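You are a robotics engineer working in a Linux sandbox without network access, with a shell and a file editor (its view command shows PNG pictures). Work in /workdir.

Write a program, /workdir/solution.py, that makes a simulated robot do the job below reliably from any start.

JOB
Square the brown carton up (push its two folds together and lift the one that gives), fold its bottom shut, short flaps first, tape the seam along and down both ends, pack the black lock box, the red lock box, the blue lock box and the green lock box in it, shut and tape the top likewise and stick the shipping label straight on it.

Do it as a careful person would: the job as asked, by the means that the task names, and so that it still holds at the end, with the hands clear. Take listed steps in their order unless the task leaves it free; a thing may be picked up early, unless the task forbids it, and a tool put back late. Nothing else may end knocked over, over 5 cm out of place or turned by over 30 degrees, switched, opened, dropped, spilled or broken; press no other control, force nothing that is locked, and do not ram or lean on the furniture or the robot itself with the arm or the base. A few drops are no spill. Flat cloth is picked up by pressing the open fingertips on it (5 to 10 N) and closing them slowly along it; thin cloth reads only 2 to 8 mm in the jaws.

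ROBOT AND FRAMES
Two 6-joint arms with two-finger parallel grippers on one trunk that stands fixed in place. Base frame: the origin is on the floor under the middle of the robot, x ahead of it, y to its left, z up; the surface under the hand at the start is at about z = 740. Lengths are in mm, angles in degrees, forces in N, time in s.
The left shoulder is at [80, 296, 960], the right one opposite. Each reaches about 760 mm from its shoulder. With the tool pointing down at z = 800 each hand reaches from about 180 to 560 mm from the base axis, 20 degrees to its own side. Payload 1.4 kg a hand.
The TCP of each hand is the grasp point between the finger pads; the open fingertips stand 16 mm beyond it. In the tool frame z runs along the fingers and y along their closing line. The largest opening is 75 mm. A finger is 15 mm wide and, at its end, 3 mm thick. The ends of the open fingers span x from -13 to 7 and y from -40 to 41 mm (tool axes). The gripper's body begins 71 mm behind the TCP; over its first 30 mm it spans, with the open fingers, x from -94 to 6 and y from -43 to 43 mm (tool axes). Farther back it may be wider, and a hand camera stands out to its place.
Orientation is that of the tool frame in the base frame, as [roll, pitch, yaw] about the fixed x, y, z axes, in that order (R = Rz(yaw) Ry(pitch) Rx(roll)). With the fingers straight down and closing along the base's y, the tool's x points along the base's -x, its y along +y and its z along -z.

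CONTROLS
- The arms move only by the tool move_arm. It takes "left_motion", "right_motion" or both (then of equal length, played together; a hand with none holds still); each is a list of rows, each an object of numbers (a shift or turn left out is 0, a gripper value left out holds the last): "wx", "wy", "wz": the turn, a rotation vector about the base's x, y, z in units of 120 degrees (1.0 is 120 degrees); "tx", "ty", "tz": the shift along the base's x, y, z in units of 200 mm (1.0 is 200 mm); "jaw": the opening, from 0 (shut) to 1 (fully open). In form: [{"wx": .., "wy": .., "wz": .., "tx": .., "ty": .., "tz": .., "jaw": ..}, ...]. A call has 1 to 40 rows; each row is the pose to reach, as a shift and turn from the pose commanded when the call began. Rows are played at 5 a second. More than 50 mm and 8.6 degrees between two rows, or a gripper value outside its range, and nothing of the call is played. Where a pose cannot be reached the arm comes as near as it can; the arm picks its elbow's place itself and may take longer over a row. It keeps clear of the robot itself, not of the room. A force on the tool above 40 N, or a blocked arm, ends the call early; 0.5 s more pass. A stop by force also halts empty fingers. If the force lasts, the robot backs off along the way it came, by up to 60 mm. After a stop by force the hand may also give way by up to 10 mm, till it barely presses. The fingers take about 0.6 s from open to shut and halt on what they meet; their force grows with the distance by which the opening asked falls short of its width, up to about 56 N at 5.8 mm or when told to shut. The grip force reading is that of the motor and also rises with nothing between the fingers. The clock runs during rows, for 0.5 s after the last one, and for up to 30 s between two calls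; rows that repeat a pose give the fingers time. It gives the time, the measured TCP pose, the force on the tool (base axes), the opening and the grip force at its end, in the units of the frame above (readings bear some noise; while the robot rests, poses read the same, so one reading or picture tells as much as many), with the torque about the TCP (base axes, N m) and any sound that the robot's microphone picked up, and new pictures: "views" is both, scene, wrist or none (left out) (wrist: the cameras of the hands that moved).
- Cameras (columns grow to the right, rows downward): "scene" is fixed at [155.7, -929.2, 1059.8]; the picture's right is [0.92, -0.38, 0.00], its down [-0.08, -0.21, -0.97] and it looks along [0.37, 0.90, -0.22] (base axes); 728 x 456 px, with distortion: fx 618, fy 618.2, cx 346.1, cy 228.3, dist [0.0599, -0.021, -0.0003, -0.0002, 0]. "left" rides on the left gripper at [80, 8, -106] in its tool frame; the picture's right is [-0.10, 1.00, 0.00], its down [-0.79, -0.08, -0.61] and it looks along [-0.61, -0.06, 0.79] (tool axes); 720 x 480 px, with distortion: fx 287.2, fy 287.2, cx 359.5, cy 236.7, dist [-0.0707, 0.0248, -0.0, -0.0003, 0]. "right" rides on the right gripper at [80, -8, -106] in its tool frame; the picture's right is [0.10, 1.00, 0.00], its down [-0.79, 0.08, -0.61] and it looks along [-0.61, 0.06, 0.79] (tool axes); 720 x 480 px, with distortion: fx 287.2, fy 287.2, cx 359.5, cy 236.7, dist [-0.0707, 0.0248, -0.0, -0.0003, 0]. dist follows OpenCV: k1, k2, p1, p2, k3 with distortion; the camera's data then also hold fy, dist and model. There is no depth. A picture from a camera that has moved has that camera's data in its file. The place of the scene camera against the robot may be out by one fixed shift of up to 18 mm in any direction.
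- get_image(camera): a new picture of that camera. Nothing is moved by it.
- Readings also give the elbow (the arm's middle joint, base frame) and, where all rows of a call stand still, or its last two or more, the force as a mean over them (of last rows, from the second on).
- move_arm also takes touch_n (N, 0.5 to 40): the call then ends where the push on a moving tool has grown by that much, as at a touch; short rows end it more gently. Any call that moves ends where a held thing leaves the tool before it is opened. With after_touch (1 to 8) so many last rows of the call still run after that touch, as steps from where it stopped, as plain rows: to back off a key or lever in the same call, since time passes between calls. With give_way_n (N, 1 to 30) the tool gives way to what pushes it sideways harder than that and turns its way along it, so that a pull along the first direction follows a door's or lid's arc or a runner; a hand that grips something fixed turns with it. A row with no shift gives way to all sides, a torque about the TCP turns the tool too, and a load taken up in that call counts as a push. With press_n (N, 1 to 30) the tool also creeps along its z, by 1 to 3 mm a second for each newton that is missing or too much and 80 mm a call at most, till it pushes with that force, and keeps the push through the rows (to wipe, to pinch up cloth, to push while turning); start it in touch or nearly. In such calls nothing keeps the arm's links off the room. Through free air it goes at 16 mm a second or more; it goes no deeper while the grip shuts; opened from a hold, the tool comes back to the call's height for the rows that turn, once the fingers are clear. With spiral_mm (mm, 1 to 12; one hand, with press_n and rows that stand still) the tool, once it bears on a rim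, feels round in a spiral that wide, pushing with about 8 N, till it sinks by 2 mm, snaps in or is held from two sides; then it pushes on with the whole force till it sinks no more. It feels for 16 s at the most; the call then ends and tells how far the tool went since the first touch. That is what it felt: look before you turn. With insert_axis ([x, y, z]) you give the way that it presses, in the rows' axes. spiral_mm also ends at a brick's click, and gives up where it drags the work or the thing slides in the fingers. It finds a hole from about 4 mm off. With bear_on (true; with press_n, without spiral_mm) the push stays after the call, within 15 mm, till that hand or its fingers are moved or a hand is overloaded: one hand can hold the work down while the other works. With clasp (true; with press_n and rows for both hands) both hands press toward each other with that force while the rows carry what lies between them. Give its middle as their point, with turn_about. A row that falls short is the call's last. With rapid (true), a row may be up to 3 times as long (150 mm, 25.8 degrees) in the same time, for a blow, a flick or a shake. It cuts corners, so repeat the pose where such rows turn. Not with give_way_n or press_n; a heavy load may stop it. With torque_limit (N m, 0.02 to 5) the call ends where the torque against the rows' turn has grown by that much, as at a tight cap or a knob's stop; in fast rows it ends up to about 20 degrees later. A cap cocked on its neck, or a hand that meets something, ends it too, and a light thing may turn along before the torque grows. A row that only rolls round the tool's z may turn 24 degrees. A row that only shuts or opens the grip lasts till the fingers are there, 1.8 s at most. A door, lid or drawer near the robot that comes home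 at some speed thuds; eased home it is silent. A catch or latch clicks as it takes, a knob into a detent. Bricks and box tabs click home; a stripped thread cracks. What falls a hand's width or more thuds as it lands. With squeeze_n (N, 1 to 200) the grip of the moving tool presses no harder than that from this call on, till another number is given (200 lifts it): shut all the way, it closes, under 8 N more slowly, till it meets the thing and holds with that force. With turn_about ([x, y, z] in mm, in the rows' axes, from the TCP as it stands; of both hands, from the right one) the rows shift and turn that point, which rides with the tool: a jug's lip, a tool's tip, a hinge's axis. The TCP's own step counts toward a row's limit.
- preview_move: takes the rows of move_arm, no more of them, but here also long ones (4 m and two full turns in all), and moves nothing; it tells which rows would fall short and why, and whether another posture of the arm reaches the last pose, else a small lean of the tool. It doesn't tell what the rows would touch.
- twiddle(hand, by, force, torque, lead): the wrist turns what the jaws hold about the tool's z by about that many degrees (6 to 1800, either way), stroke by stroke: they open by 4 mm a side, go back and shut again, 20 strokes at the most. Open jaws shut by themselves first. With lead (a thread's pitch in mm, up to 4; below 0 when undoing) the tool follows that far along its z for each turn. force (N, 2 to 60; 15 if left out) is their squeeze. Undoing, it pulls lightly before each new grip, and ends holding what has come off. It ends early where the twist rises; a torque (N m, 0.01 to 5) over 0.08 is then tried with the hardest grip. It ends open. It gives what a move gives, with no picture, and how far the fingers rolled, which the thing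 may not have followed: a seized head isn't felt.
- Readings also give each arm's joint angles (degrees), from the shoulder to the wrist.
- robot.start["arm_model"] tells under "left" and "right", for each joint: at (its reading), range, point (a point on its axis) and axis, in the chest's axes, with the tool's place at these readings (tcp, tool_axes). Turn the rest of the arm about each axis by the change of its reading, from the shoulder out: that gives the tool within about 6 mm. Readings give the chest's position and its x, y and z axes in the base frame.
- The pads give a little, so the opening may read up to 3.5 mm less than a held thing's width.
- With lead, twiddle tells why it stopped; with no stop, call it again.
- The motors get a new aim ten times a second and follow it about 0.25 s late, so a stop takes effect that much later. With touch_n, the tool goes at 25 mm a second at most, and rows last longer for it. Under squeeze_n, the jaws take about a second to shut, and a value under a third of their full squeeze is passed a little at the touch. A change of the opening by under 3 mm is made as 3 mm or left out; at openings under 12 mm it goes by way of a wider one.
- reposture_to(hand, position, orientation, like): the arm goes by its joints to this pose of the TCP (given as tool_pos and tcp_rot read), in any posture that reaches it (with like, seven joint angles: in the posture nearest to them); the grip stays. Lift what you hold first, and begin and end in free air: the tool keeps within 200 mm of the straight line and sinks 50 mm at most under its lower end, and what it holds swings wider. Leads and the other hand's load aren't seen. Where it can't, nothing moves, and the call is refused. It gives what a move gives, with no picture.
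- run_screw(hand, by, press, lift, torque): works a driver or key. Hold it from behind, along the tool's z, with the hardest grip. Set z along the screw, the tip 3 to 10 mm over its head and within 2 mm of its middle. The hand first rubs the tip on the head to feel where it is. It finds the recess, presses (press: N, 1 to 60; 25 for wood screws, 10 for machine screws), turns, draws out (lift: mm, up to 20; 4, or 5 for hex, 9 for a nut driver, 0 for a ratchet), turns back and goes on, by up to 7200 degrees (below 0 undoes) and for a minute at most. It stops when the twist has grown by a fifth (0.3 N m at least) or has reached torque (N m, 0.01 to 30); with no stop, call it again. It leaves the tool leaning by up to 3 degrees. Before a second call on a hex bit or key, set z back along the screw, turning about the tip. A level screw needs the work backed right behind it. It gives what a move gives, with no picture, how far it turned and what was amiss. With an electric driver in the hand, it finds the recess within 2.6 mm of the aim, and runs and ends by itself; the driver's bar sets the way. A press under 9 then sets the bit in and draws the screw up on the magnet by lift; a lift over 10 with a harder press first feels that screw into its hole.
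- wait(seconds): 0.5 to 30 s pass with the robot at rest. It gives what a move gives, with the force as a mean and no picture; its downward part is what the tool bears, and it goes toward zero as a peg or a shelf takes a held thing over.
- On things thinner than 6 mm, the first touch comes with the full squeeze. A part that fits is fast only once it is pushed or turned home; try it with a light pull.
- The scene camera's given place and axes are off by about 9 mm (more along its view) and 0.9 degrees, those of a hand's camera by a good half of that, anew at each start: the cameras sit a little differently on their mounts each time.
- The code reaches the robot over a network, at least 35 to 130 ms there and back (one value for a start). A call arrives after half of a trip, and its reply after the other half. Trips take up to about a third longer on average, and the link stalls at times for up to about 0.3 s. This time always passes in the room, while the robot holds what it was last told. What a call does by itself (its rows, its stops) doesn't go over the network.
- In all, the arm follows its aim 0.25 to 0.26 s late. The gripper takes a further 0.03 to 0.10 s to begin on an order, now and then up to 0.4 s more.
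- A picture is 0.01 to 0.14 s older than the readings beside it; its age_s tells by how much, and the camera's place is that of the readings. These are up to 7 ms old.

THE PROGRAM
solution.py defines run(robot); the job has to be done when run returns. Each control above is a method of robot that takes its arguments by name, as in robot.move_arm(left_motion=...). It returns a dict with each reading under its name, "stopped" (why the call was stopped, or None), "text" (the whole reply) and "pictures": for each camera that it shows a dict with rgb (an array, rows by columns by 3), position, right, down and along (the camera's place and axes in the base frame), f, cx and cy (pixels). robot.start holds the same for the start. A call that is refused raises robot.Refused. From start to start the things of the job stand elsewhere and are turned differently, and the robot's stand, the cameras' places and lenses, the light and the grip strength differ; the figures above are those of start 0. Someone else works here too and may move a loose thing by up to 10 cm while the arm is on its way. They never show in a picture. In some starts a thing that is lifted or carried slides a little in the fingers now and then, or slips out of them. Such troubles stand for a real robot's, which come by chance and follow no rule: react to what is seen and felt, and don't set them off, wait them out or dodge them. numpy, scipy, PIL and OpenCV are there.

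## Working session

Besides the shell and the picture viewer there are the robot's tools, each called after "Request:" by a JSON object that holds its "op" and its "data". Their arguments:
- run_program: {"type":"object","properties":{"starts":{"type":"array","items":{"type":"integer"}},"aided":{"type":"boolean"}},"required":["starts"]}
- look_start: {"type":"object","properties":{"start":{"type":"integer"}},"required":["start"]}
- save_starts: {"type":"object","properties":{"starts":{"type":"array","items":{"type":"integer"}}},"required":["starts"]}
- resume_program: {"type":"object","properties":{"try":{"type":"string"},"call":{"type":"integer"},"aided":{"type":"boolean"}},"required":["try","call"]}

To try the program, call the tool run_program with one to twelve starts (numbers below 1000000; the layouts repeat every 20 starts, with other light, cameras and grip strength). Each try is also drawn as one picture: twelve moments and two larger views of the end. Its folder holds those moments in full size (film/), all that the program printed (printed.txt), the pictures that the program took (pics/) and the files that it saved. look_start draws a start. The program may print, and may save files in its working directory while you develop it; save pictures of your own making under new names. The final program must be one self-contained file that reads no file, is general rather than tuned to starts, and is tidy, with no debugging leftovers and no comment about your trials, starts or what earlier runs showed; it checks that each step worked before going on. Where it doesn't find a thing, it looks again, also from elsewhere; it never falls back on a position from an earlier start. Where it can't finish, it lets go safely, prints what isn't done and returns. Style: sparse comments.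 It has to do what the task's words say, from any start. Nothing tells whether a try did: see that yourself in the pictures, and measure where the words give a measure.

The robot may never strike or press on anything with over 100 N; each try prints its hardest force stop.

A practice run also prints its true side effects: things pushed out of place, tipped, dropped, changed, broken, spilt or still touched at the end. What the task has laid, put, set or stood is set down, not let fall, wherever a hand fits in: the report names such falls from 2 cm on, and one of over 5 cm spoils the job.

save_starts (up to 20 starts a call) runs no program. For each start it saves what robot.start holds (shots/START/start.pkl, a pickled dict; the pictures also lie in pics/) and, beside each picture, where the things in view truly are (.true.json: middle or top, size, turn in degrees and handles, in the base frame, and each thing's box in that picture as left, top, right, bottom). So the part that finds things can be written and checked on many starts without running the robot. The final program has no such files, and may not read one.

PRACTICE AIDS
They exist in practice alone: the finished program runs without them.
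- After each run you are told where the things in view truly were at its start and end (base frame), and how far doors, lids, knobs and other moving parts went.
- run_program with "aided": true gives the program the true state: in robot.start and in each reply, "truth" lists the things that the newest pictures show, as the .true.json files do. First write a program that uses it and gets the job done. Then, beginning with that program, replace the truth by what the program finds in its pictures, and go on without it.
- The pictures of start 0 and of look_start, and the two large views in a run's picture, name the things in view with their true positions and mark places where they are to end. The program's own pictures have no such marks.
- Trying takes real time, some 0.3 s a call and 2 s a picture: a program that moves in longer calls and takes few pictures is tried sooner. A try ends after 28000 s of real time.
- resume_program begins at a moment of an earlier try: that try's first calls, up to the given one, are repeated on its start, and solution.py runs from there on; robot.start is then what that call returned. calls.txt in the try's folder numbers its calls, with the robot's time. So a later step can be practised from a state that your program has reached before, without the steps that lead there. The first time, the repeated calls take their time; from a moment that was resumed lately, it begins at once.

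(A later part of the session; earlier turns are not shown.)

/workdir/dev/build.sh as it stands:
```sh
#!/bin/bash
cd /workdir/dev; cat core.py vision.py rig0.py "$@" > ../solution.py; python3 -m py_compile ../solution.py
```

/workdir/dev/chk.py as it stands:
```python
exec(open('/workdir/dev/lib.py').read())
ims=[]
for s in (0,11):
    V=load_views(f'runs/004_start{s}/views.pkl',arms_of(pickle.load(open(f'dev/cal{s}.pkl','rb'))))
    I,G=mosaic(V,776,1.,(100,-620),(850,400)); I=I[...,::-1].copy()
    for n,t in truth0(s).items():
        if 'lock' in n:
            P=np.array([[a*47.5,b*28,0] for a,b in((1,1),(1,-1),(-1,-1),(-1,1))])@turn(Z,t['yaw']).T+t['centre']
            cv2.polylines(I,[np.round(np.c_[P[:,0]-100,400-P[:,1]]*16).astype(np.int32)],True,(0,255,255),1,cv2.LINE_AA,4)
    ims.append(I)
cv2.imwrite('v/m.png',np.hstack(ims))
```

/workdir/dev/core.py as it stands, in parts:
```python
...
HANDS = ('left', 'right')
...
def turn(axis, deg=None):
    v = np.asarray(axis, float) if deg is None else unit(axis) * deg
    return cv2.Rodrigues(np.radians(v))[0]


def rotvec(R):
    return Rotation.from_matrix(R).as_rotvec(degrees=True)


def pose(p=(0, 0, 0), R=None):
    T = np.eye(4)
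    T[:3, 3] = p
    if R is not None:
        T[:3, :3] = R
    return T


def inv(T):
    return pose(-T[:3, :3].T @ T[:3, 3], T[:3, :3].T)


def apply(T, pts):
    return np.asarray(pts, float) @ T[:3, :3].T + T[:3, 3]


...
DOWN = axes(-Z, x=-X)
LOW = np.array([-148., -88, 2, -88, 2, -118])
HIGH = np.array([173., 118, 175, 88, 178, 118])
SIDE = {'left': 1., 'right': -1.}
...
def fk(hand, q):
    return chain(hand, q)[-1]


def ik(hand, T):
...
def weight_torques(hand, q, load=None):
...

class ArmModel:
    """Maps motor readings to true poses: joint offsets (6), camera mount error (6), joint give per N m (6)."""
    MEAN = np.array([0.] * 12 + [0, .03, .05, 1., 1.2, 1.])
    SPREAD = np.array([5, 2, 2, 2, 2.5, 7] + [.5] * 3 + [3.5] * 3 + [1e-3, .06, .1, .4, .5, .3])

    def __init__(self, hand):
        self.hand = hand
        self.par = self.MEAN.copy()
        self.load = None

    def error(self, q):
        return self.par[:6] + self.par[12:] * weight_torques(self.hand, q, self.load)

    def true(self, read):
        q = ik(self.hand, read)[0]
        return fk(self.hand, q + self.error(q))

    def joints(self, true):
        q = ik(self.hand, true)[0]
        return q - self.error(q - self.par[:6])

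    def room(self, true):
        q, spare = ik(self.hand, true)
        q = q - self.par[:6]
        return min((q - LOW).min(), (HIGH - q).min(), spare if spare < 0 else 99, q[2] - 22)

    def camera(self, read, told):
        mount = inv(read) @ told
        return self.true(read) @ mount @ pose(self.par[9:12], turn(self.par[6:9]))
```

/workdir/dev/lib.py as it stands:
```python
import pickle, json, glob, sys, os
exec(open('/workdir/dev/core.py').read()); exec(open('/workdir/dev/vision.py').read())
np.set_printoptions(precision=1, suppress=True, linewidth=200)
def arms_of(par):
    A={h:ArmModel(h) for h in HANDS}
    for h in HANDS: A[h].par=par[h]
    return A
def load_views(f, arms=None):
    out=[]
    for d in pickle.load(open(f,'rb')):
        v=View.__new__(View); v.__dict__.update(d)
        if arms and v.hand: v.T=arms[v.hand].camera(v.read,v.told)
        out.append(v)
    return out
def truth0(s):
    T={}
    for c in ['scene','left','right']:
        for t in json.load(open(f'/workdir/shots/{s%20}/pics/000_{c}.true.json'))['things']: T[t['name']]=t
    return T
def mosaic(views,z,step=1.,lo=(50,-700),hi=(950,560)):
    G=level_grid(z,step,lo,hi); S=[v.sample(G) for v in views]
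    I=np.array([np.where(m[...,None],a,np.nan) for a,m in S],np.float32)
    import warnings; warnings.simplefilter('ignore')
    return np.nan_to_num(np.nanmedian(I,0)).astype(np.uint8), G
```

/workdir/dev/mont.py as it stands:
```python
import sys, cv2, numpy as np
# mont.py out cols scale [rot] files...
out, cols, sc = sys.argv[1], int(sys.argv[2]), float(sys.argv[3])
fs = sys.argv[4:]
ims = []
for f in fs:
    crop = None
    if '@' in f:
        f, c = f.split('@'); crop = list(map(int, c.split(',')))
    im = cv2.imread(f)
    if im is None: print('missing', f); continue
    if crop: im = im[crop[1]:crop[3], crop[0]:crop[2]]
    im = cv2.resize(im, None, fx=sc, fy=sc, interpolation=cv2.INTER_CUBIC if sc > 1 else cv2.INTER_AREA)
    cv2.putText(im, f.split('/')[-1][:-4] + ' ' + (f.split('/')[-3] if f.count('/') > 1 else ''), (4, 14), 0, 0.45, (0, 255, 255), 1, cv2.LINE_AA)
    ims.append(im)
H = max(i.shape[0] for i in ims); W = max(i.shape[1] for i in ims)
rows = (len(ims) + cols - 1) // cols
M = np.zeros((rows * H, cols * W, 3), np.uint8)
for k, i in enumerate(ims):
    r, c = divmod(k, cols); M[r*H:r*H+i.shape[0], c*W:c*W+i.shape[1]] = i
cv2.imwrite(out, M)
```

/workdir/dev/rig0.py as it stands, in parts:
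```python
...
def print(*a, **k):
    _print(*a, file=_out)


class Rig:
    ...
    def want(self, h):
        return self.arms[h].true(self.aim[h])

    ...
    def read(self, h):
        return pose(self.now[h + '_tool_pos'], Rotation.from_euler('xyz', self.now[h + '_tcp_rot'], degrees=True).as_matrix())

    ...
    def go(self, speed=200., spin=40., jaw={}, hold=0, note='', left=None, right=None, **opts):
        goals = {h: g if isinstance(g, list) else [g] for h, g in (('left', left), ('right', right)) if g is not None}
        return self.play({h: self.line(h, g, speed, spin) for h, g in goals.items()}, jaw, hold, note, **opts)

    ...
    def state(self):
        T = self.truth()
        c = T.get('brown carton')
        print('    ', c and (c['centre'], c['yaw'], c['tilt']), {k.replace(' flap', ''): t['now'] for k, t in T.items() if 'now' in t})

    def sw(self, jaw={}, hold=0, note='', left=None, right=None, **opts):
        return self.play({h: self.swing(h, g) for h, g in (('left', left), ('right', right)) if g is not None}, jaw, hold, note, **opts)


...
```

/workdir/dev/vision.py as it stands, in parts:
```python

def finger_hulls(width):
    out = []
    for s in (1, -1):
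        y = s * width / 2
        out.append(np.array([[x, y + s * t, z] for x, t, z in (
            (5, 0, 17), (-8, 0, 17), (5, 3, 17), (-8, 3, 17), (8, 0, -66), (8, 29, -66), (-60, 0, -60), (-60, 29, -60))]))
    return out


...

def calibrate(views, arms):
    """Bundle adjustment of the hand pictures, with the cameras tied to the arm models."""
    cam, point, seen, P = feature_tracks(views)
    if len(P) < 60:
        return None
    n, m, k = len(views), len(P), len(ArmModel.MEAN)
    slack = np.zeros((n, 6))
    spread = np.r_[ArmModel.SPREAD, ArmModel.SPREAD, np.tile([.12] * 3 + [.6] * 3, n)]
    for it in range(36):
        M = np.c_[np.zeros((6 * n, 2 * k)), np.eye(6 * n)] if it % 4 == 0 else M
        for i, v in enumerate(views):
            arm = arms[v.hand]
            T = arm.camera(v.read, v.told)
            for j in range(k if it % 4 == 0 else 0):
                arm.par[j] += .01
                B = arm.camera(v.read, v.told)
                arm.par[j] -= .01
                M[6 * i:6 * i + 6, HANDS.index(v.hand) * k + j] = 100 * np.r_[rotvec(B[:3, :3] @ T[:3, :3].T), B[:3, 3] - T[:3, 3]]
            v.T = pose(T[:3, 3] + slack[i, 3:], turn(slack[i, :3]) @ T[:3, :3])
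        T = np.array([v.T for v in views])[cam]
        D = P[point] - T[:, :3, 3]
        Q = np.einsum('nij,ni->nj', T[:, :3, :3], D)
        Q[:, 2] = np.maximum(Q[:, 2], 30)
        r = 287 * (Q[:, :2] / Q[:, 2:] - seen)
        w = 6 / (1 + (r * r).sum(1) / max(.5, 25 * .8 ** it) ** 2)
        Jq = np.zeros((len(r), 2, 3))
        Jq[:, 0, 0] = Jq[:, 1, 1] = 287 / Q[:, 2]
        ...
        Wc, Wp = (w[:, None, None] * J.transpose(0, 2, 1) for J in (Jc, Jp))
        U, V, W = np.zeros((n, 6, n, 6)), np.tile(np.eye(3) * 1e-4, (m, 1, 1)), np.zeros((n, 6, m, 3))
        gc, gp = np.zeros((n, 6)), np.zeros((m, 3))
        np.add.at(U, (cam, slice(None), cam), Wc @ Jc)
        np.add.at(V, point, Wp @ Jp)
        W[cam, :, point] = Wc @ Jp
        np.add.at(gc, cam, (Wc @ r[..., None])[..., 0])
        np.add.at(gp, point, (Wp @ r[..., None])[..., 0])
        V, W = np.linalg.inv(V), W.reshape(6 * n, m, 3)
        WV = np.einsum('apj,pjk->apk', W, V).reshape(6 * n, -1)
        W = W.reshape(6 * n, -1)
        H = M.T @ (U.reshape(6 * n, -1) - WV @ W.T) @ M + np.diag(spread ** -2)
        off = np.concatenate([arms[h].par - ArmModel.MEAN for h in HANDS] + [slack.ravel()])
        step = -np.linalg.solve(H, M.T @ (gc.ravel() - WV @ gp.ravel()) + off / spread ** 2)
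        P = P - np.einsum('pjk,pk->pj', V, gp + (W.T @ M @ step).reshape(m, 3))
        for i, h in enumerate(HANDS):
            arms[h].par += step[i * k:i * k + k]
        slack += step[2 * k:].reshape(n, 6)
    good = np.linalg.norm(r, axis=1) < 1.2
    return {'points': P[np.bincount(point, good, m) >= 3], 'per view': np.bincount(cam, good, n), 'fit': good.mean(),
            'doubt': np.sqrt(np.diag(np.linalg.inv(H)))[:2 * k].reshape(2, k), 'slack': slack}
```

View /workdir/v/m.png

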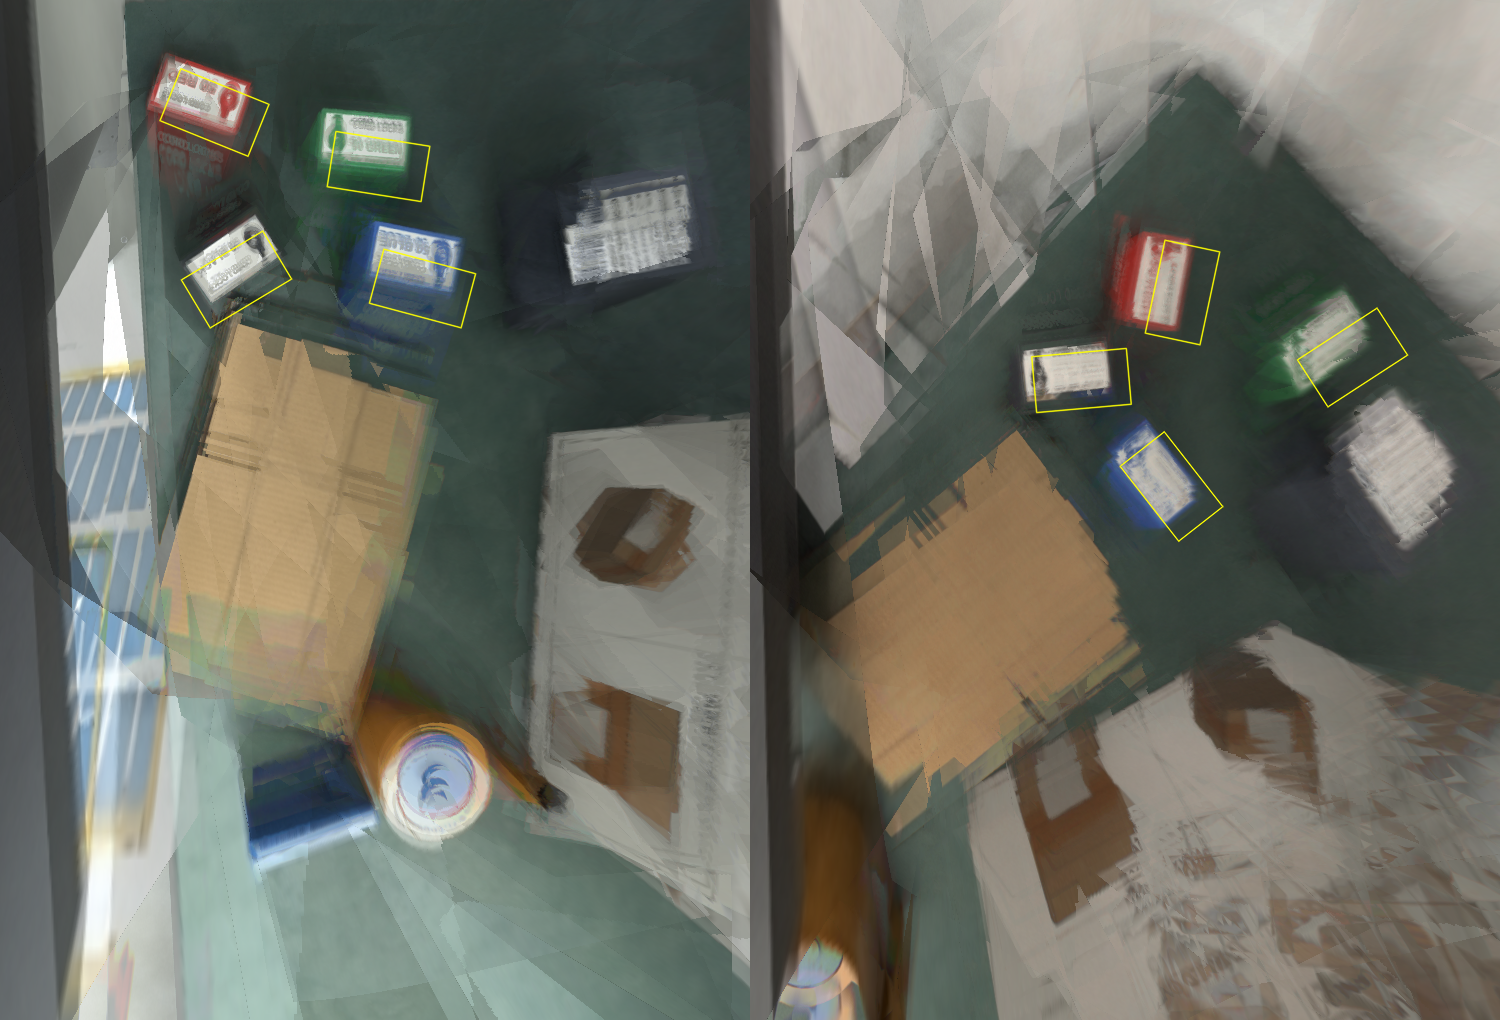

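```bash
cd /workdir; cat > dev/chk2.py <<'EOF'
exec(open('/workdir/dev/lib.py').read())
np.set_printoptions(precision=2)
for s in (0,1,11):
    V=load_views(f'runs/004_start{s}/views.pkl')
    A={h:ArmModel(h) for h in HANDS}
    r=calibrate(V,A); P=r['points']
    print(s,'slack rms',np.sqrt((r['slack']**2).mean(0)))
    print(r['slack'][::2].T); 
    for n,t in truth0(s).items():
        if 'lock' in n or 'label' in n or n=='brown carton':
            m=np.linalg.norm(P[:,:2]-t['centre'][:2],axis=1)<60
            if m.sum(): print(n,m.sum(),np.median(P[m],0),t['centre'][:2],t['foot_top_z'][1])
EOF
timeout 300 python3 dev/chk2.py
```

```text
0 slack rms [0.1  0.04 0.14 0.48 0.43 0.36]
[[ 0.07  0.11 -0.02  0.13 -0.03 -0.16 -0.1   0.14 -0.14  0.02]
 [ 0.04  0.01  0.   -0.02 -0.02 -0.05 -0.1  -0.01 -0.05  0.01]
 [ 0.11  0.04 -0.19  0.11 -0.01 -0.08 -0.09  0.22 -0.12  0.07]
 [ 0.08 -0.48 -0.5   0.23  1.01 -0.03  0.19 -0.86  0.15  0.22]
 [ 0.46 -0.17 -0.46  0.07  0.03 -0.24 -0.12  0.62 -0.53  0.63]
 [-0.47 -0.35  0.01 -0.57 -0.44 -0.1   0.22  0.4   0.74  0.22]]
brown carton 8 [ 415.53 -101.98  746.34] [415.0, -91.0] 743.0
black lock box 28 [336.81 147.62 772.07] [336.0, 121.0] 776.0
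red lock box 30 [304.67 314.81 772.93] [314.0, 288.0] 776.0
blue lock box 60 [517.67 144.79 768.97] [522.0, 112.0] 776.0
green lock box 70 [474.03 259.46 769.66] [478.0, 234.0] 776.0
shipping label 51 [675.06 147.25 805.92] [679.0, 115.0] 816.0
1 slack rms [0.07 0.04 0.13 0.41 0.38 0.29]
[[ 0.08 -0.11  0.02  0.01 -0.01 -0.05  0.11  0.1  -0.04 -0.07]
 [ 0.03  0.1   0.06 -0.   -0.03 -0.03 -0.    0.05 -0.06 -0.  ]
 [ 0.11  0.07 -0.24  0.17 -0.08 -0.1  -0.16  0.23 -0.07  0.09]
 [ 0.09 -0.3  -0.59  0.31  0.62  0.09  0.44 -0.81  0.    0.14]
 [ 0.55  0.28 -0.31 -0.06 -0.02 -0.38  0.08  0.47 -0.42  0.32]
 [-0.05 -0.25 -0.05 -0.12 -0.06  0.09  0.12  0.    0.41 -0.23]]
brown carton 3 [518.26 -54.39 746.21] [470.0, -23.0] 743.0
black lock box 12 [255.01 164.61 775.34] [268.0, 166.0] 776.0
red lock box 45 [312.47 302.12 774.79] [314.0, 290.0] 776.0
blue lock box 66 [461.88 179.56 771.24] [472.0, 174.0] 776.0
green lock box 47 [444.09 318.7  772.07] [455.0, 325.0] 776.0
shipping label 96 [630.74 223.45 808.27] [630.0, 228.0] 816.0
11 slack rms [0.08 0.04 0.12 0.36 0.39 0.2 ]
[[ 0.14 -0.11  0.03 -0.03 -0.01 -0.01 -0.01  0.08 -0.05 -0.08]
 [ 0.04  0.06  0.04  0.02 -0.03 -0.02  0.06  0.06 -0.05 -0.01]
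 [ 0.05 -0.06 -0.2   0.17 -0.   -0.09 -0.06  0.16 -0.1   0.13]
 [ 0.14 -0.42 -0.28  0.37  0.83 -0.06 -0.27 -0.3  -0.16  0.15]
 [-0.09  0.03 -0.36  0.24  0.09 -0.42 -0.11  0.33 -0.2   0.68]
 [-0.26 -0.34 -0.06  0.09 -0.03  0.52 -0.09 -0.3   0.31 -0.06]]
brown carton 3 [ 369.96 -269.48  746.34] [377.0, -212.0] 743.0
black lock box 73 [418.14  30.86 769.13] [431.0, 20.0] 776.0
red lock box 86 [509.15 116.87 767.42] [532.0, 108.0] 776.0
blue lock box 66 [514.6  -82.66 767.22] [521.0, -86.0] 776.0
green lock box 38 [670.35  52.38 763.76] [702.0, 43.0] 776.0
shipping label 26 [699.5  -80.75 803.07] [709.0, -85.0] 816.0
```

```bash
cd /workdir; python3 - <<'EOF'
s=open('dev/core.py').read()
a=s.index('class ArmModel'); 
s=s[:a]+'''class ArmModel:
    """Maps motor readings to true poses: joint offsets (6), camera mount (6), joint give per N m (6), base (6)."""
    MEAN = np.array([0.] * 12 + [0, .05, .05, .6, 1., 1.] + [0.] * 6)
    SPREAD = np.array([3, 2, 2, 4, 3, 6] + [.5] * 3 + [3.5] * 3 + [1e-3, .04, .08, .3, .4, .3] + [1., 1., 1e-3] + [15.] * 3)

    def __init__(self, hand):
        self.hand = hand
        self.par = self.MEAN.copy()
        self.load = None

    def base(self):
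        foot = pose([60, 300 * SIDE[self.hand], 960])
        return foot @ pose(self.par[21:], turn(self.par[18:21])) @ inv(foot)

    def error(self, q):
        return self.par[:6] + self.par[12:18] * weight_torques(self.hand, q, self.load)

    def true(self, read):
        q = ik(self.hand, read)[0]
        return self.base() @ fk(self.hand, q + self.error(q))

    def joints(self, true):
        q = ik(self.hand, inv(self.base()) @ true)[0]
        return q - self.error(q - self.par[:6])

    def room(self, true):
        q, spare = ik(self.hand, inv(self.base()) @ true)
        q = q - self.par[:6]
        return min((q - LOW).min(), (HIGH - q).min(), spare if spare < 0 else 99, q[2] - 22)

    def camera(self, read, told):
        mount = inv(read) @ told
        return self.true(read) @ mount @ pose(self.par[9:12], turn(self.par[6:9]))
'''
open('dev/core.py','w').write(s)
EOF
cat > dev/chk2.py <<'EOF'
exec(open('/workdir/dev/lib.py').read())
np.set_printoptions(precision=2)
ims=[]
for s in (0,1,11):
    V=load_views(f'runs/004_start{s}/views.pkl')
    A={h:ArmModel(h) for h in HANDS}
    r=calibrate(V,A); P=r['points']
    print(s,'slack rms',np.sqrt((r['slack']**2).mean(0)), r['fit'])
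    for i,h in enumerate(HANDS):
        print(h,A[h].par); 
        print('   mean tcp err',np.mean([A[h].true(v.read)[:3,3]-v.read[:3,3] for v in V if v.hand==h],0), 'first', [A[h].true(v.read)[:3,3]-v.read[:3,3] for v in V if v.hand==h][0])
    print(r['doubt'][0])
    for n,t in truth0(s).items():
        if 'lock' in n or 'label' in n or n=='brown carton':
            m=np.linalg.norm(P[:,:2]-t['centre'][:2],axis=1)<60
            if m.sum(): print(n,m.sum(),np.median(P[m],0),t['centre'][:2],t['foot_top_z'][1])
    pickle.dump({h:A[h].par for h in HANDS},open(f'dev/cal{s}.pkl','wb'))
EOF
timeout 300 python3 dev/chk2.py
```

```text
0 slack rms [0.06 0.03 0.14 0.3  0.42 0.33] 0.8790228770841412
left [-0.96  0.47  0.13  1.84  2.3  -0.97 -0.1  -0.05 -0.01 -0.26 -1.66  8.24  0.    0.05  0.06  0.52  1.04  0.98  0.16 -0.4   0.   10.41 -1.09 -4.61]
   mean tcp err [  2.89  11.7  -10.33] first [ 3.13 12.48 -6.53]
right [ 1.81  0.03  0.2  -7.3  -0.31  1.69  0.46  0.14  0.18 -0.83 -3.8   3.5   0.    0.05  0.02  0.39  0.87  0.99 -0.04  0.45  0.   -9.99 -2.31  3.27]
   mean tcp err [12.18 13.69  2.42] first [ 7.15 24.64 -5.27]
[0.65 0.3  0.54 0.35 0.1  0.49 0.09 0.3  0.38 1.06 0.82 0.66 0.   0.02 0.07 0.16 0.28 0.3  0.55 0.57 0.   5.41 6.5  6.53]
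brown carton 6 [ 369.17 -101.81  744.02] [415.0, -91.0] 743.0
black lock box 29 [343.3  136.99 769.87] [336.0, 121.0] 776.0
red lock box 30 [314.76 305.46 771.19] [314.0, 288.0] 776.0
blue lock box 64 [521.97 130.38 766.56] [522.0, 112.0] 776.0
green lock box 72 [481.82 244.9  767.59] [478.0, 234.0] 776.0
shipping label 71 [681.53 135.44 803.45] [679.0, 115.0] 816.0
1 slack rms [0.06 0.04 0.13 0.35 0.39 0.23] 0.8637353069220722
left [ 0.11 -0.25  0.33  0.57  1.21  8.25  0.1  -0.08 -0.25  2.08 -2.05  2.8   0.    0.05  0.06  0.45  0.93  1.    0.07  0.18 -0.    1.55  0.7  -1.89]
   mean tcp err [-4.05 -1.07 -6.31] first [-3.14 -2.06 -4.41]
right [-0.01  0.44  0.29 -0.76 -0.42  0.24 -0.11 -0.18 -0.09 -0.81 -2.91  7.12  0.    0.06  0.04  0.44  0.72  1.   -0.01 -0.17 -0.   -1.13 -2.29  1.63]
   mean tcp err [-1.02 -1.08 -3.85] first [-0.87 -0.25 -4.79]
[0.71 0.3  0.54 0.35 0.1  0.49 0.08 0.3  0.38 1.09 0.84 0.65 0.   0.02 0.07 0.17 0.27 0.3  0.59 0.58 0.   5.24 6.77 6.45]
brown carton 1 [514.46 -58.66 744.86] [470.0, -23.0] 743.0
black lock box 12 [256.46 163.58 773.79] [268.0, 166.0] 776.0
red lock box 45 [314.62 301.34 773.18] [314.0, 290.0] 776.0
blue lock box 66 [463.85 177.77 769.77] [472.0, 174.0] 776.0
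green lock box 47 [446.78 317.45 770.53] [455.0, 325.0] 776.0
shipping label 98 [632.61 221.51 806.98] [630.0, 228.0] 816.0
11 slack rms [0.06 0.04 0.12 0.32 0.36 0.2 ] 0.8896075894782234
left [-1.13  0.52 -0.03  3.43 -1.49  0.02 -0.01 -0.26 -0.13 -1.29  0.02 -1.28  0.    0.04  0.07  0.7   0.93  0.98  0.01  0.25  0.    4.15  0.31 -2.97]
   mean tcp err [-10.26   2.99 -10.21] first [-10.49  -6.42  -5.14]
right [ 0.42  0.74  0.57 -0.95 -0.81 -0.74  0.2  -0.27  0.13 -6.16  3.6  -0.89  0.    0.04  0.03  0.39  0.94  1.04  0.12 -0.25  0.   -4.07 -0.79  2.96]
   mean tcp err [-4.65  2.96 -3.98] first [-4.62  3.16 -3.32]
[0.79 0.28 0.58 0.38 0.1  0.49 0.08 0.3  0.38 1.11 0.83 0.7  0.   0.02 0.08 0.19 0.26 0.3  0.6  0.62 0.   6.95 6.85 7.14]
black lock box 73 [418.92  25.87 768.71] [431.0, 20.0] 776.0
red lock box 87 [510.88 110.79 766.89] [532.0, 108.0] 776.0
blue lock box 68 [512.6  -88.41 766.76] [521.0, -86.0] 776.0
green lock box 37 [670.83  45.57 763.19] [702.0, 43.0] 776.0
shipping label 26 [699.54 -89.48 802.66] [709.0, -85.0] 816.0
```

```bash
cd /workdir; python3 - <<'EOF'
s=open('dev/core.py').read()
s=s.replace("[1., 1., 1e-3] + [15.] * 3)","[.5, .5, 1e-3] + [30.] * 3)")
open('dev/core.py','w').write(s)
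s=open('dev/vision.py').read()
s=s.replace('''def calibrate(views, arms):''','''def known_levels(P, usable):
    """Heights of the points that lie on the box tops or the label, NaN for the others."""
    levels = np.array([TABLE + 36, TABLE + 75.3])
    slopes = np.radians(np.arange(-2.4, 2.5, .2))
    best = (-1, None)
    for a in slopes:
        for b in slopes:
            z = P[:, 2] - a * (P[:, 0] - 450) - b * (P[:, 1] - 100)
            off = np.abs(z[None, :, None] - np.arange(-20, 20, .7)[:, None, None] - levels)
            score = (np.exp(-off.min(2) ** 2 / 3) * usable).sum(1)
            if score.max() > best[0]:
                best = (score.max(), off[score.argmax()])
    return np.where(usable & (best[1].min(1) < 2.5), levels[best[1].argmin(1)], np.nan)


def calibrate(views, arms):''')
s=s.replace("""    for it in range(36):
        M = np.c_[np.zeros((6 * n, 2 * k)), np.eye(6 * n)] if it % 4 == 0 else M
""","""    level = np.full(m, np.nan)
    M, G, drift = np.c_[np.zeros((6 * n, 2 * k)), np.eye(6 * n)], np.zeros((n, 3, 2 * k + 6 * n)), np.zeros((n, 3))
    share = np.array([[v.hand == h for v in views] for h in HANDS], float)
    share /= share.sum(1, keepdims=True)
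    for it in range(40):
""")
s=s.replace("""            T = arm.camera(v.read, v.told)
            for j in range(k if it % 4 == 0 else 0):
                arm.par[j] += .01
                B = arm.camera(v.read, v.told)
                arm.par[j] -= .01
                M[6 * i:6 * i + 6, HANDS.index(v.hand) * k + j] = 100 * np.r_[rotvec(B[:3, :3] @ T[:3, :3].T), B[:3, 3] - T[:3, 3]]
""","""            T, tip = arm.camera(v.read, v.told), arm.true(v.read)[:3, 3]
            drift[i] = tip - v.read[:3, 3]
            for j in range(k if it % 10 == 0 else 0):
                arm.par[j] += .01
                B, column = arm.camera(v.read, v.told), HANDS.index(v.hand) * k + j
                G[i, :, column] = 100 * (arm.true(v.read)[:3, 3] - tip)
                arm.par[j] -= .01
                M[6 * i:6 * i + 6, column] = 100 * np.r_[rotvec(B[:3, :3] @ T[:3, :3].T), B[:3, 3] - T[:3, 3]]
""")
s=s.replace("""        V, W = np.linalg.inv(V), W.reshape(6 * n, m, 3)
""","""        sound = np.bincount(point, np.linalg.norm(r, axis=1) < 1.2, m) >= 3
        if it == 26:
            level = known_levels(P, sound)
        dz = np.nan_to_num(P[:, 2] - level)
        wz = np.isfinite(level) / (1 + dz ** 2 / max(1, 15 * .6 ** (it - 26)) ** 2)
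        V[:, 2, 2] += wz
        gp[:, 2] += wz * dz
        V, W = np.linalg.inv(V), W.reshape(6 * n, m, 3)
""")
s=s.replace("""@ M + np.diag(spread ** -2)
""","""@ M + np.diag(spread ** -2)
        mean = np.einsum('hn,nij->hij', share, G).reshape(6, -1) / 5
        H += mean.T @ mean
""").replace("""+ off / spread ** 2)""","""+ off / spread ** 2 + mean.T @ (share @ drift).ravel() / 5)""")
s=s.replace("'points': P[np.bincount(point, good, m) >= 3],","'points': P[sound], 'levelled': np.isfinite(level).sum(),")
s=s.replace("\n\ndef finger_hulls","\n\nTABLE = 740.\n\n\ndef finger_hulls",1)
open('dev/vision.py','w').write(s)
EOF
sed -i "s/, r\['fit'\])/, r['fit'], r['levelled'])/" dev/chk2.py
timeout 300 python3 dev/chk2.py; timeout 200 python3 dev/chk.py
```

```text
0 slack rms [0.06 0.03 0.14 0.32 0.43 0.33] 0.8786351298953082 297
left [ 0.14  0.34  0.16  1.84  2.29 -0.99 -0.13 -0.05 -0.01 -0.29 -1.76  8.27  0.    0.05  0.06  0.54  0.95  0.98 -0.02 -1.25 -0.    9.03 -8.28 -3.59]
   mean tcp err [ 0.09 -1.01 -4.35] first [ 0.68  0.49 -1.23]
right [  0.7   -0.11   0.26  -7.27  -0.31   1.69   0.45   0.12   0.18  -0.75  -3.42   3.41   0.     0.05   0.02   0.37   0.83   0.99  -0.24  -0.5    0.   -23.01  -8.37   4.91]
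   mean tcp err [0.29 1.47 9.37] first [-1.81 13.04  0.58]
[0.55 0.29 0.53 0.35 0.1  0.49 0.08 0.3  0.38 1.06 0.8  0.65 0.   0.02 0.07 0.16 0.27 0.3  0.12 0.16 0.   3.9  4.52 1.89]
brown carton 2 [ 363.26 -115.05  751.89] [415.0, -91.0] 743.0
black lock box 29 [342.03 123.74 776.06] [336.0, 121.0] 776.0
red lock box 30 [316.37 292.71 776.2 ] [314.0, 288.0] 776.0
blue lock box 67 [519.97 115.53 775.92] [522.0, 112.0] 776.0
green lock box 71 [481.66 229.41 775.94] [478.0, 234.0] 776.0
shipping label 89 [683.01 122.68 815.38] [679.0, 115.0] 816.0
1 slack rms [0.06 0.04 0.13 0.35 0.4  0.25] 0.8624292555507184 271
left [ 0.36 -0.25  0.33  0.53  1.21  8.23  0.08 -0.08 -0.25  2.07 -2.21  2.83  0.    0.04  0.06  0.47  0.86  1.    0.   -0.72 -0.    5.52  2.93 -2.66]
   mean tcp err [-0.46 -0.08 -2.46] first [ 0.97 -0.77 -1.81]
right [-0.27  0.4   0.3  -0.76 -0.42  0.25 -0.14 -0.18 -0.09 -0.76 -2.97  7.15  0.    0.06  0.04  0.45  0.68  1.   -0.11 -1.07 -0.    0.05  0.1   1.25]
   mean tcp err [0.31 0.01 0.44] first [ 1.2   1.2  -2.02]
[0.57 0.29 0.54 0.35 0.1  0.49 0.08 0.3  0.38 1.09 0.82 0.64 0.   0.02 0.07 0.17 0.27 0.3  0.12 0.15 0.   3.85 4.6  1.91]
black lock box 12 [263.05 164.7  776.13] [268.0, 166.0] 776.0
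red lock box 45 [321.79 302.2  776.2 ] [314.0, 290.0] 776.0
blue lock box 66 [470.43 177.95 775.75] [472.0, 174.0] 776.0
green lock box 47 [453.98 317.68 775.86] [455.0, 325.0] 776.0
shipping label 103 [635.19 220.6  815.33] [630.0, 228.0] 816.0
11 slack rms [0.06 0.04 0.12 0.32 0.36 0.2 ] 0.890038809831824 259
left [-0.55  0.51 -0.08  3.45 -1.49  0.01 -0.03 -0.27 -0.13 -1.31 -0.15 -1.28  0.    0.04  0.07  0.72  0.89  0.98  0.05 -0.83  0.   14.63  0.16 -2.67]
   mean tcp err [-0.34  0.02 -4.42] first [ 1.5  -8.57 -0.63]
right [-0.19  0.64  0.56 -0.92 -0.82 -0.76  0.18 -0.27  0.12 -6.14  3.62 -0.87  0.    0.04  0.03  0.39  0.88  1.04  0.14 -1.3  -0.    0.13 -0.62  2.23]
   mean tcp err [-0.06  0.    1.33] first [0.21 0.73 0.92]
[0.61 0.27 0.57 0.38 0.1  0.49 0.08 0.3  0.38 1.11 0.81 0.69 0.   0.02 0.08 0.18 0.26 0.3  0.12 0.15 0.   4.5  4.57 2.03]
black lock box 75 [428.5   22.7  775.98] [431.0, 20.0] 776.0
red lock box 90 [522.87 106.61 776.01] [532.0, 108.0] 776.0
blue lock box 69 [521.34 -92.46 775.86] [521.0, -86.0] 776.0
green lock box 38 [681.8   38.81 775.92] [702.0, 43.0] 776.0
shipping label 34 [706.04 -89.58 815.36] [709.0, -85.0] 816.0
```

View /workdir/v/m.png

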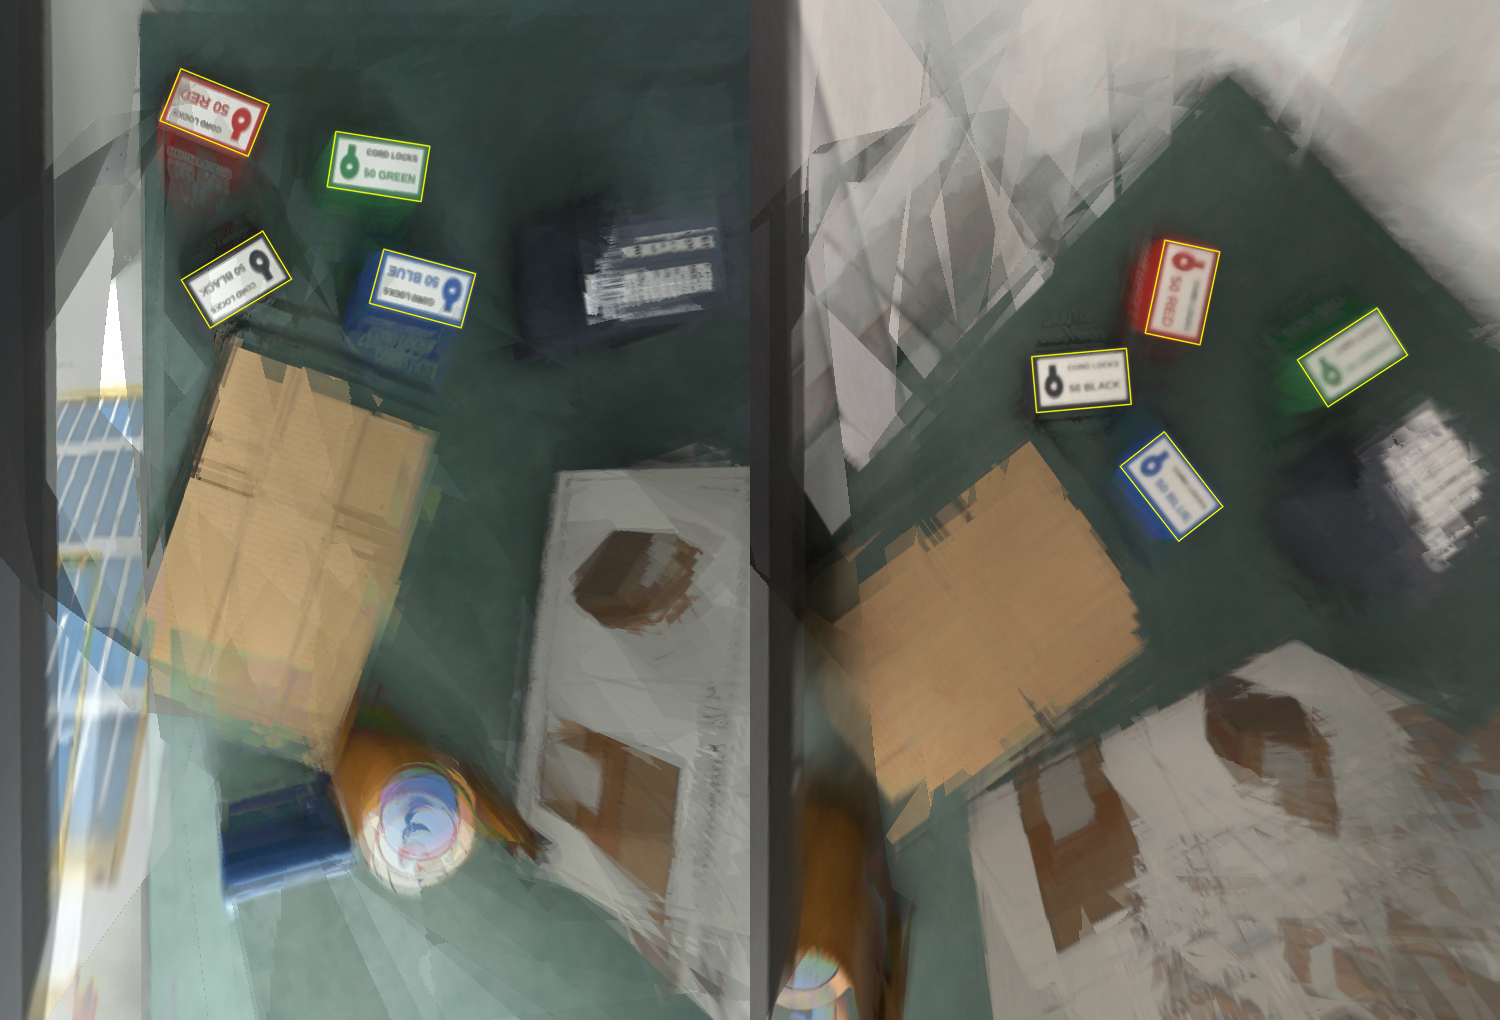

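```bash
cd /workdir; sed -i 's/\[0, .05, .05, .6, 1., 1.\] + \[0.\] \* 6)/[0, .05, .05, .5, .9, 1.] + [0, -.9, 0, 0, 0, 0])/' dev/core.py
cat >> dev/rig0.py <<'EOF'


TIP = np.array([-1.5, 0, 16.5])


def tip(p, R, point=TIP):
    return pose(np.asarray(p, float) - R @ point, R)


def rot(yaw=0, tilt=0, side=0, roll=0):
    return turn(Z, yaw) @ turn(X, side) @ turn(Y, -tilt) @ DOWN @ turn(Z, roll)
EOF
cat > dev/e1.py <<'EOF'


def run(robot):
    g = Rig(robot, '004_start1', 'cal1')
    C = pose([470, -23, 740], turn(Z, 8))   # x: toward the top flaps, y: toward fold A
    P = lambda x, y, z: apply(C, [x, y, z])
    RL, RR = rot(8, 10, -35), rot(8, 10, 35)
    g.sw(left=tip(P(0, 118, 70), RL), right=tip(P(0, -275, 70), RR), jaw={'left': 0, 'right': 0})
    g.go(left=tip(P(0, 116, 2), RL), right=tip(P(0, -270, 2), RR), speed=80, hold=1, views='both'); g.state()
    g.go(left=tip(P(0, 108, 2), RL), right=tip(P(0, -252, 2), RR), speed=30, hold=1); g.state()
    def arc(a, r=142, d=0):
        return P(0, -110 - r * np.cos(np.radians(a)), 2 + r * np.sin(np.radians(a)))
    for A in ([4, 8, 12], [20, 30, 40], [50, 60, 70], [80, 90]):
        g.go(right=[tip(arc(a, 142 - a * .15), RR) for a in A], speed=60, hold=1, views='scene'); g.state()
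    g.go(right=tip(arc(90, 130) + [0, -60, 30], RR), speed=30, hold=3, views='scene'); g.state()
    g.go(right=g.want('right'), hold=15); g.state()
EOF
dev/build.sh e1.py
cat > dev/last.sh <<'EOF'
#!/bin/bash
# last.sh cols scale cam [crop]: montage of the last run's pictures and its log
cd /workdir; R=$(ls -dt runs/*/ | head -1); echo $R; cat $R/out.txt | cut -c1-330; tail -n 12 $R/printed.txt | cut -c1-300
python3 dev/mont.py v/m.png ${1:-3} ${2:-0.66} $(ls $R/pics/*${3:-}.png | grep -v /000_ | sed "s/\$/${4:-}/")
EOF
chmod +x dev/last.sh
```

```text
(no output)
```

Request:
{"op": "resume_program", "data": {"try": "004_start1", "call": 9, "aided": true}}

```text
start 1: the program ran to its end; ended at 44 s after 9 calls; force stops 0; side effects: ct carton right is still touched; ct carton back is still touched; ct carton left is still touched; picture: runs/005_start1/film.png
truly, at the start (base frame, mm): brown carton middle [470.0, -23.0, 742.0], turned -82.0 degrees; black lock box middle [268.0, 166.0, 758.0], turned -104.0 degrees; brown carton inside top [430.0, -29.0, 818.0], turned -82.0 degrees; red lock box middle [314.0, 290.0, 758.0], turned 99.0 degrees; blue lock box middle [472.0, 174.0, 758.0], turned 136.0 degrees; green lock box middle [455.0, 325.0, 758.0], turned 154.0 degrees; shipping label middle [630.0, 228.0, 815.0], turned -102.0 degrees; brown carton left bottom flap middle [385.0, 0.0, 748.0], turned to 0.0 degrees (shut 90.0, open 0.0); brown carton front bottom flap middle [387.0, -35.0, 742.0], turned to 0.0 degrees (shut 90.0, open 0.0); brown carton left wall middle [465.0, 12.0, 748.0], turned to 2.0 degrees (shut 90.0, open 0.0); brown carton back bottom flap middle [409.0, -183.0, 751.0], turned to 0.0 degrees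 (shut 90.0, open 0.0); brown carton back wall middle [492.0, -171.0, 751.0], turned to 178.0 degrees (shut 90.0, open 0.0); brown carton left top flap middle [544.0, 23.0, 748.0], turned to 0.0 degrees (shut 90.0, open 0.0); brown carton front top flap middle [553.0, -11.0, 742.0], turned to 0.0 degrees (shut 90.0, open 0.0); brown carton back top flap middle [574.0, -159.0, 751.0], turned to 0.0 degrees (shut 90.0, open 0.0); blue tape gun middle [391.0, -359.0, 769.0], turned 5.0 degrees
truly, at the end (base frame, mm): brown carton middle [471.0, 4.0, 785.0], turned -80.0 degrees; black lock box middle [268.0, 166.0, 758.0], turned -104.0 degrees; brown carton inside top [427.0, 27.0, 856.0], turned -80.0 degrees; red lock box middle [314.0, 290.0, 758.0], turned 99.0 degrees; blue lock box middle [472.0, 182.0, 758.0], turned 137.0 degrees; green lock box middle [455.0, 325.0, 758.0], turned 154.0 degrees; shipping label middle [630.0, 228.0, 815.0], turned -102.0 degrees; brown carton left wall middle [465.0, 38.0, 777.0], turned to 2.3 degrees (shut 90.0, open 0.0); brown carton right wall middle [499.0, -163.0, 861.0], turned to 2.3 degrees (shut 90.0, open 0.0); brown carton left bottom flap middle [386.0, 25.0, 777.0], turned to 0.0 degrees (shut 90.0, open 0.0); brown carton left top flap middle [544.0, 51.0, 777.0], turned to 0.0 degrees (shut 90.0, open 0.0); brown carton right bottom flap middle [420.0, -176.0, 861.0], turned to -0.0 degrees (shut 90.0, open 0.0); brown carton back wall middle [493.0, -128.0, 854.0], turned to 177.7 degrees (shut 90.0, open 0.0); brown carton right top flap middle [578.0, -149.0, 861.0], turned to -0.0 degrees (shut 90.0, open 0.0); brown carton front bottom flap middle [388.0, -10.0, 785.0], turned to 0.0 degrees (shut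 90.0, open 0.0); brown carton front top flap middle [554.0, 18.0, 785.0], turned to 0.0 degrees (shut 90.0, open 0.0)
truly, parts that move: brown carton left bottom flap turns from 90 (shut) to 0 (open) degrees: 0 at the start, 0 to 0 on the way, 0 at the end; brown carton front bottom flap turns from 90 (shut) to 0 (open) degrees: 0 at the start, 0 to 0 on the way, 0 at the end; brown carton left wall turns from 90 (shut) to 0 (open) degrees: 2 at the start, 2 to 2.3 on the way, 2.3 at the end; brown carton back bottom flap turns from 90 (shut) to 0 (open) degrees: 0 at the start, 0 to 0 on the way, 0 at the end; brown carton back wall turns from 90 (shut) to 0 (open) degrees: 178 at the start, 177.7 to 178 on the way, 177.7 at the end; brown carton left top flap turns from 90 (shut) to 0 (open) degrees: 0 at the start, 0 to 0 on the way, 0 at the end; brown carton front top flap turns from 90 (shut) to 0 (open) degrees: 0 at the start, 0 to 0 on the way, 0 at the end; brown carton back top flap turns from 90 (shut) to 0 (open) degrees: 0 at the start, 0 to 0 on the way, 0 at the end
```

```bash
cd /workdir; dev/last.sh 3 0.7
```

```text
runs/005_start1/
resumed 9 23.9 23.9 1
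#10  t=25.7 (1.9) | l [453.8 103.8 831.5] lag [-6.  -1.5 -8.5] [0.4 0.8 0.3] F [-0.6  0.9  2.4] w 0.0 | r [ 506.7 -305.2  823.4] lag [-1.5  0.2 -0.3] [0.6 0.2 0.3] F [-12.1   5.2   0.3] w 0.0
#11  t=27.5 (3.9) | l [453.1 101.6 762.2] lag [-5.  -1.3 -7.2] [0.5 0.7 0.3] F [-1.   0.8  2.8] w 0.0 | r [ 508.3 -302.8  763.7] lag [-3.8  2.7 -8.6] [0.8 0.7 0. ] F [-1.4 -0.2  2. ] w 0.0
     ([470.0, -23.0, 742.0], -82.0, 0) {'left wall': 2.0, 'left top': 0.0, 'left bottom': 0.0, 'right top': -0.0, 'back wall': 178.0, 'front bottom': 0.0, 'back bottom': 0.0, 'back top': 0.0}
#12  t=28.9 (2.1) | l [448.8  94.1 758.6] lag [ 0.5 -1.7 -3.5] [ 0.5 -0.2  0.5] F [-1.8  1.5  2.1] w 0.0 | r [ 501.8 -289.7  759.8] lag [ 0.3  7.5 -4.8] [ 0.6 -0.7  0.7] F [ 5.6 -3.6  3. ] w 0.0
     ([470.0, -22.0, 742.0], -82.0, 0) {'left wall': 2.0, 'left bottom': 0.0, 'left top': 0.0, 'back wall': 178.0, 'right top': -0.0, 'back bottom': 0.0, 'front bottom': 0.0, 'back top': 0.0}
#13  t=30.3 (3.6) | r [ 502.  -288.   772.7] lag [-0.7 10.6 11.6] [0.9 0.1 0.5] F [ 3.3 -3.6 -2.5] w 0.0
     ([470.0, -21.0, 745.0], -81.0, 2) {'left wall': 2.0, 'right bottom': -0.0, 'left bottom': 0.0, 'left top': 0.0, 'back wall': 178.0, 'right top': -0.0, 'back bottom': 0.0, 'front bottom': 0.0}
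#14  t=32.5 (5.2) | r [ 510.9 -275.4  832.8] lag [-14.4  30.7   9.7] [4.3 3.4 1. ] F [ 4.5 -7.1 -0.5] w 0.0
     ([474.0, -18.0, 762.0], -80.0, 11) {'left wall': 2.0, 'right wall': 2.0, 'left bottom': 0.0, 'right bottom': -0.0, 'left top': 0.0, 'back wall': 178.0, 'right top': -0.0, 'front bottom': 0.0}
#15  t=34.5 (5.7) | r [ 523.7 -249.3  875.3] lag [-35.7  63.4   3.6] [10.2  8.1  3.5] F [  9.4 -15.2   4.2] w 0.0
     ([479.0, -6.0, 775.0], -77.0, 18) {'left wall': 2.1, 'right wall': 2.1, 'left bottom': 0.0, 'right bottom': -0.0, 'left top': 0.0, 'back wall': 177.9, 'right top': -0.0, 'front bottom': 0.0, 'back bottom': 0.0}
#16  t=36.1 (5.0) | r [ 546.5 -226.8  891.7] lag [-65.   85.4  -7.8] [13.3 14.4  6.6] F [  7.1 -17.5   5.3] w 0.0
     ([486.0, 4.0, 780.0], -72.0, 20) {'left wall': 2.2, 'right wall': 2.2, 'left bottom': 0.0, 'right bottom': -0.0, 'left top': 0.0, 'back wall': 177.8, 'right top': -0.0, 'front bottom': 0.0, 'back bottom': 0.0}
#17  t=39.8 (8.8) | r [ 501.8 -235.3  909. ] lag [-19.9  33.8   6.2] [7.1 5.1 2.2] F [ 0.6 -6.   0.8] w 0.0
     ([471.0, 4.0, 785.0], -80.0, 23) {'left wall': 2.3, 'right wall': 2.3, 'left bottom': 0.0, 'left top': 0.0, 'right bottom': -0.0, 'back wall': 177.7, 'right top': -0.0, 'front bottom': 0.0, 'front top': 0.0}
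#18  t=43.6 (5.6) | r [ 501.3 -235.3  909.4] lag [-19.4  33.8   5.9] [7.  5.  2.3] F [ 0.6 -6.5  1.3] w 0.0
     ([471.0, 4.0, 785.0], -80.0, 23) {'left wall': 2.3, 'right wall': 2.3, 'left bottom': 0.0, 'left top': 0.0, 'right bottom': -0.0, 'back wall': 177.7, 'right top': -0.0, 'front bottom': 0.0, 'front top': 0.0}
```

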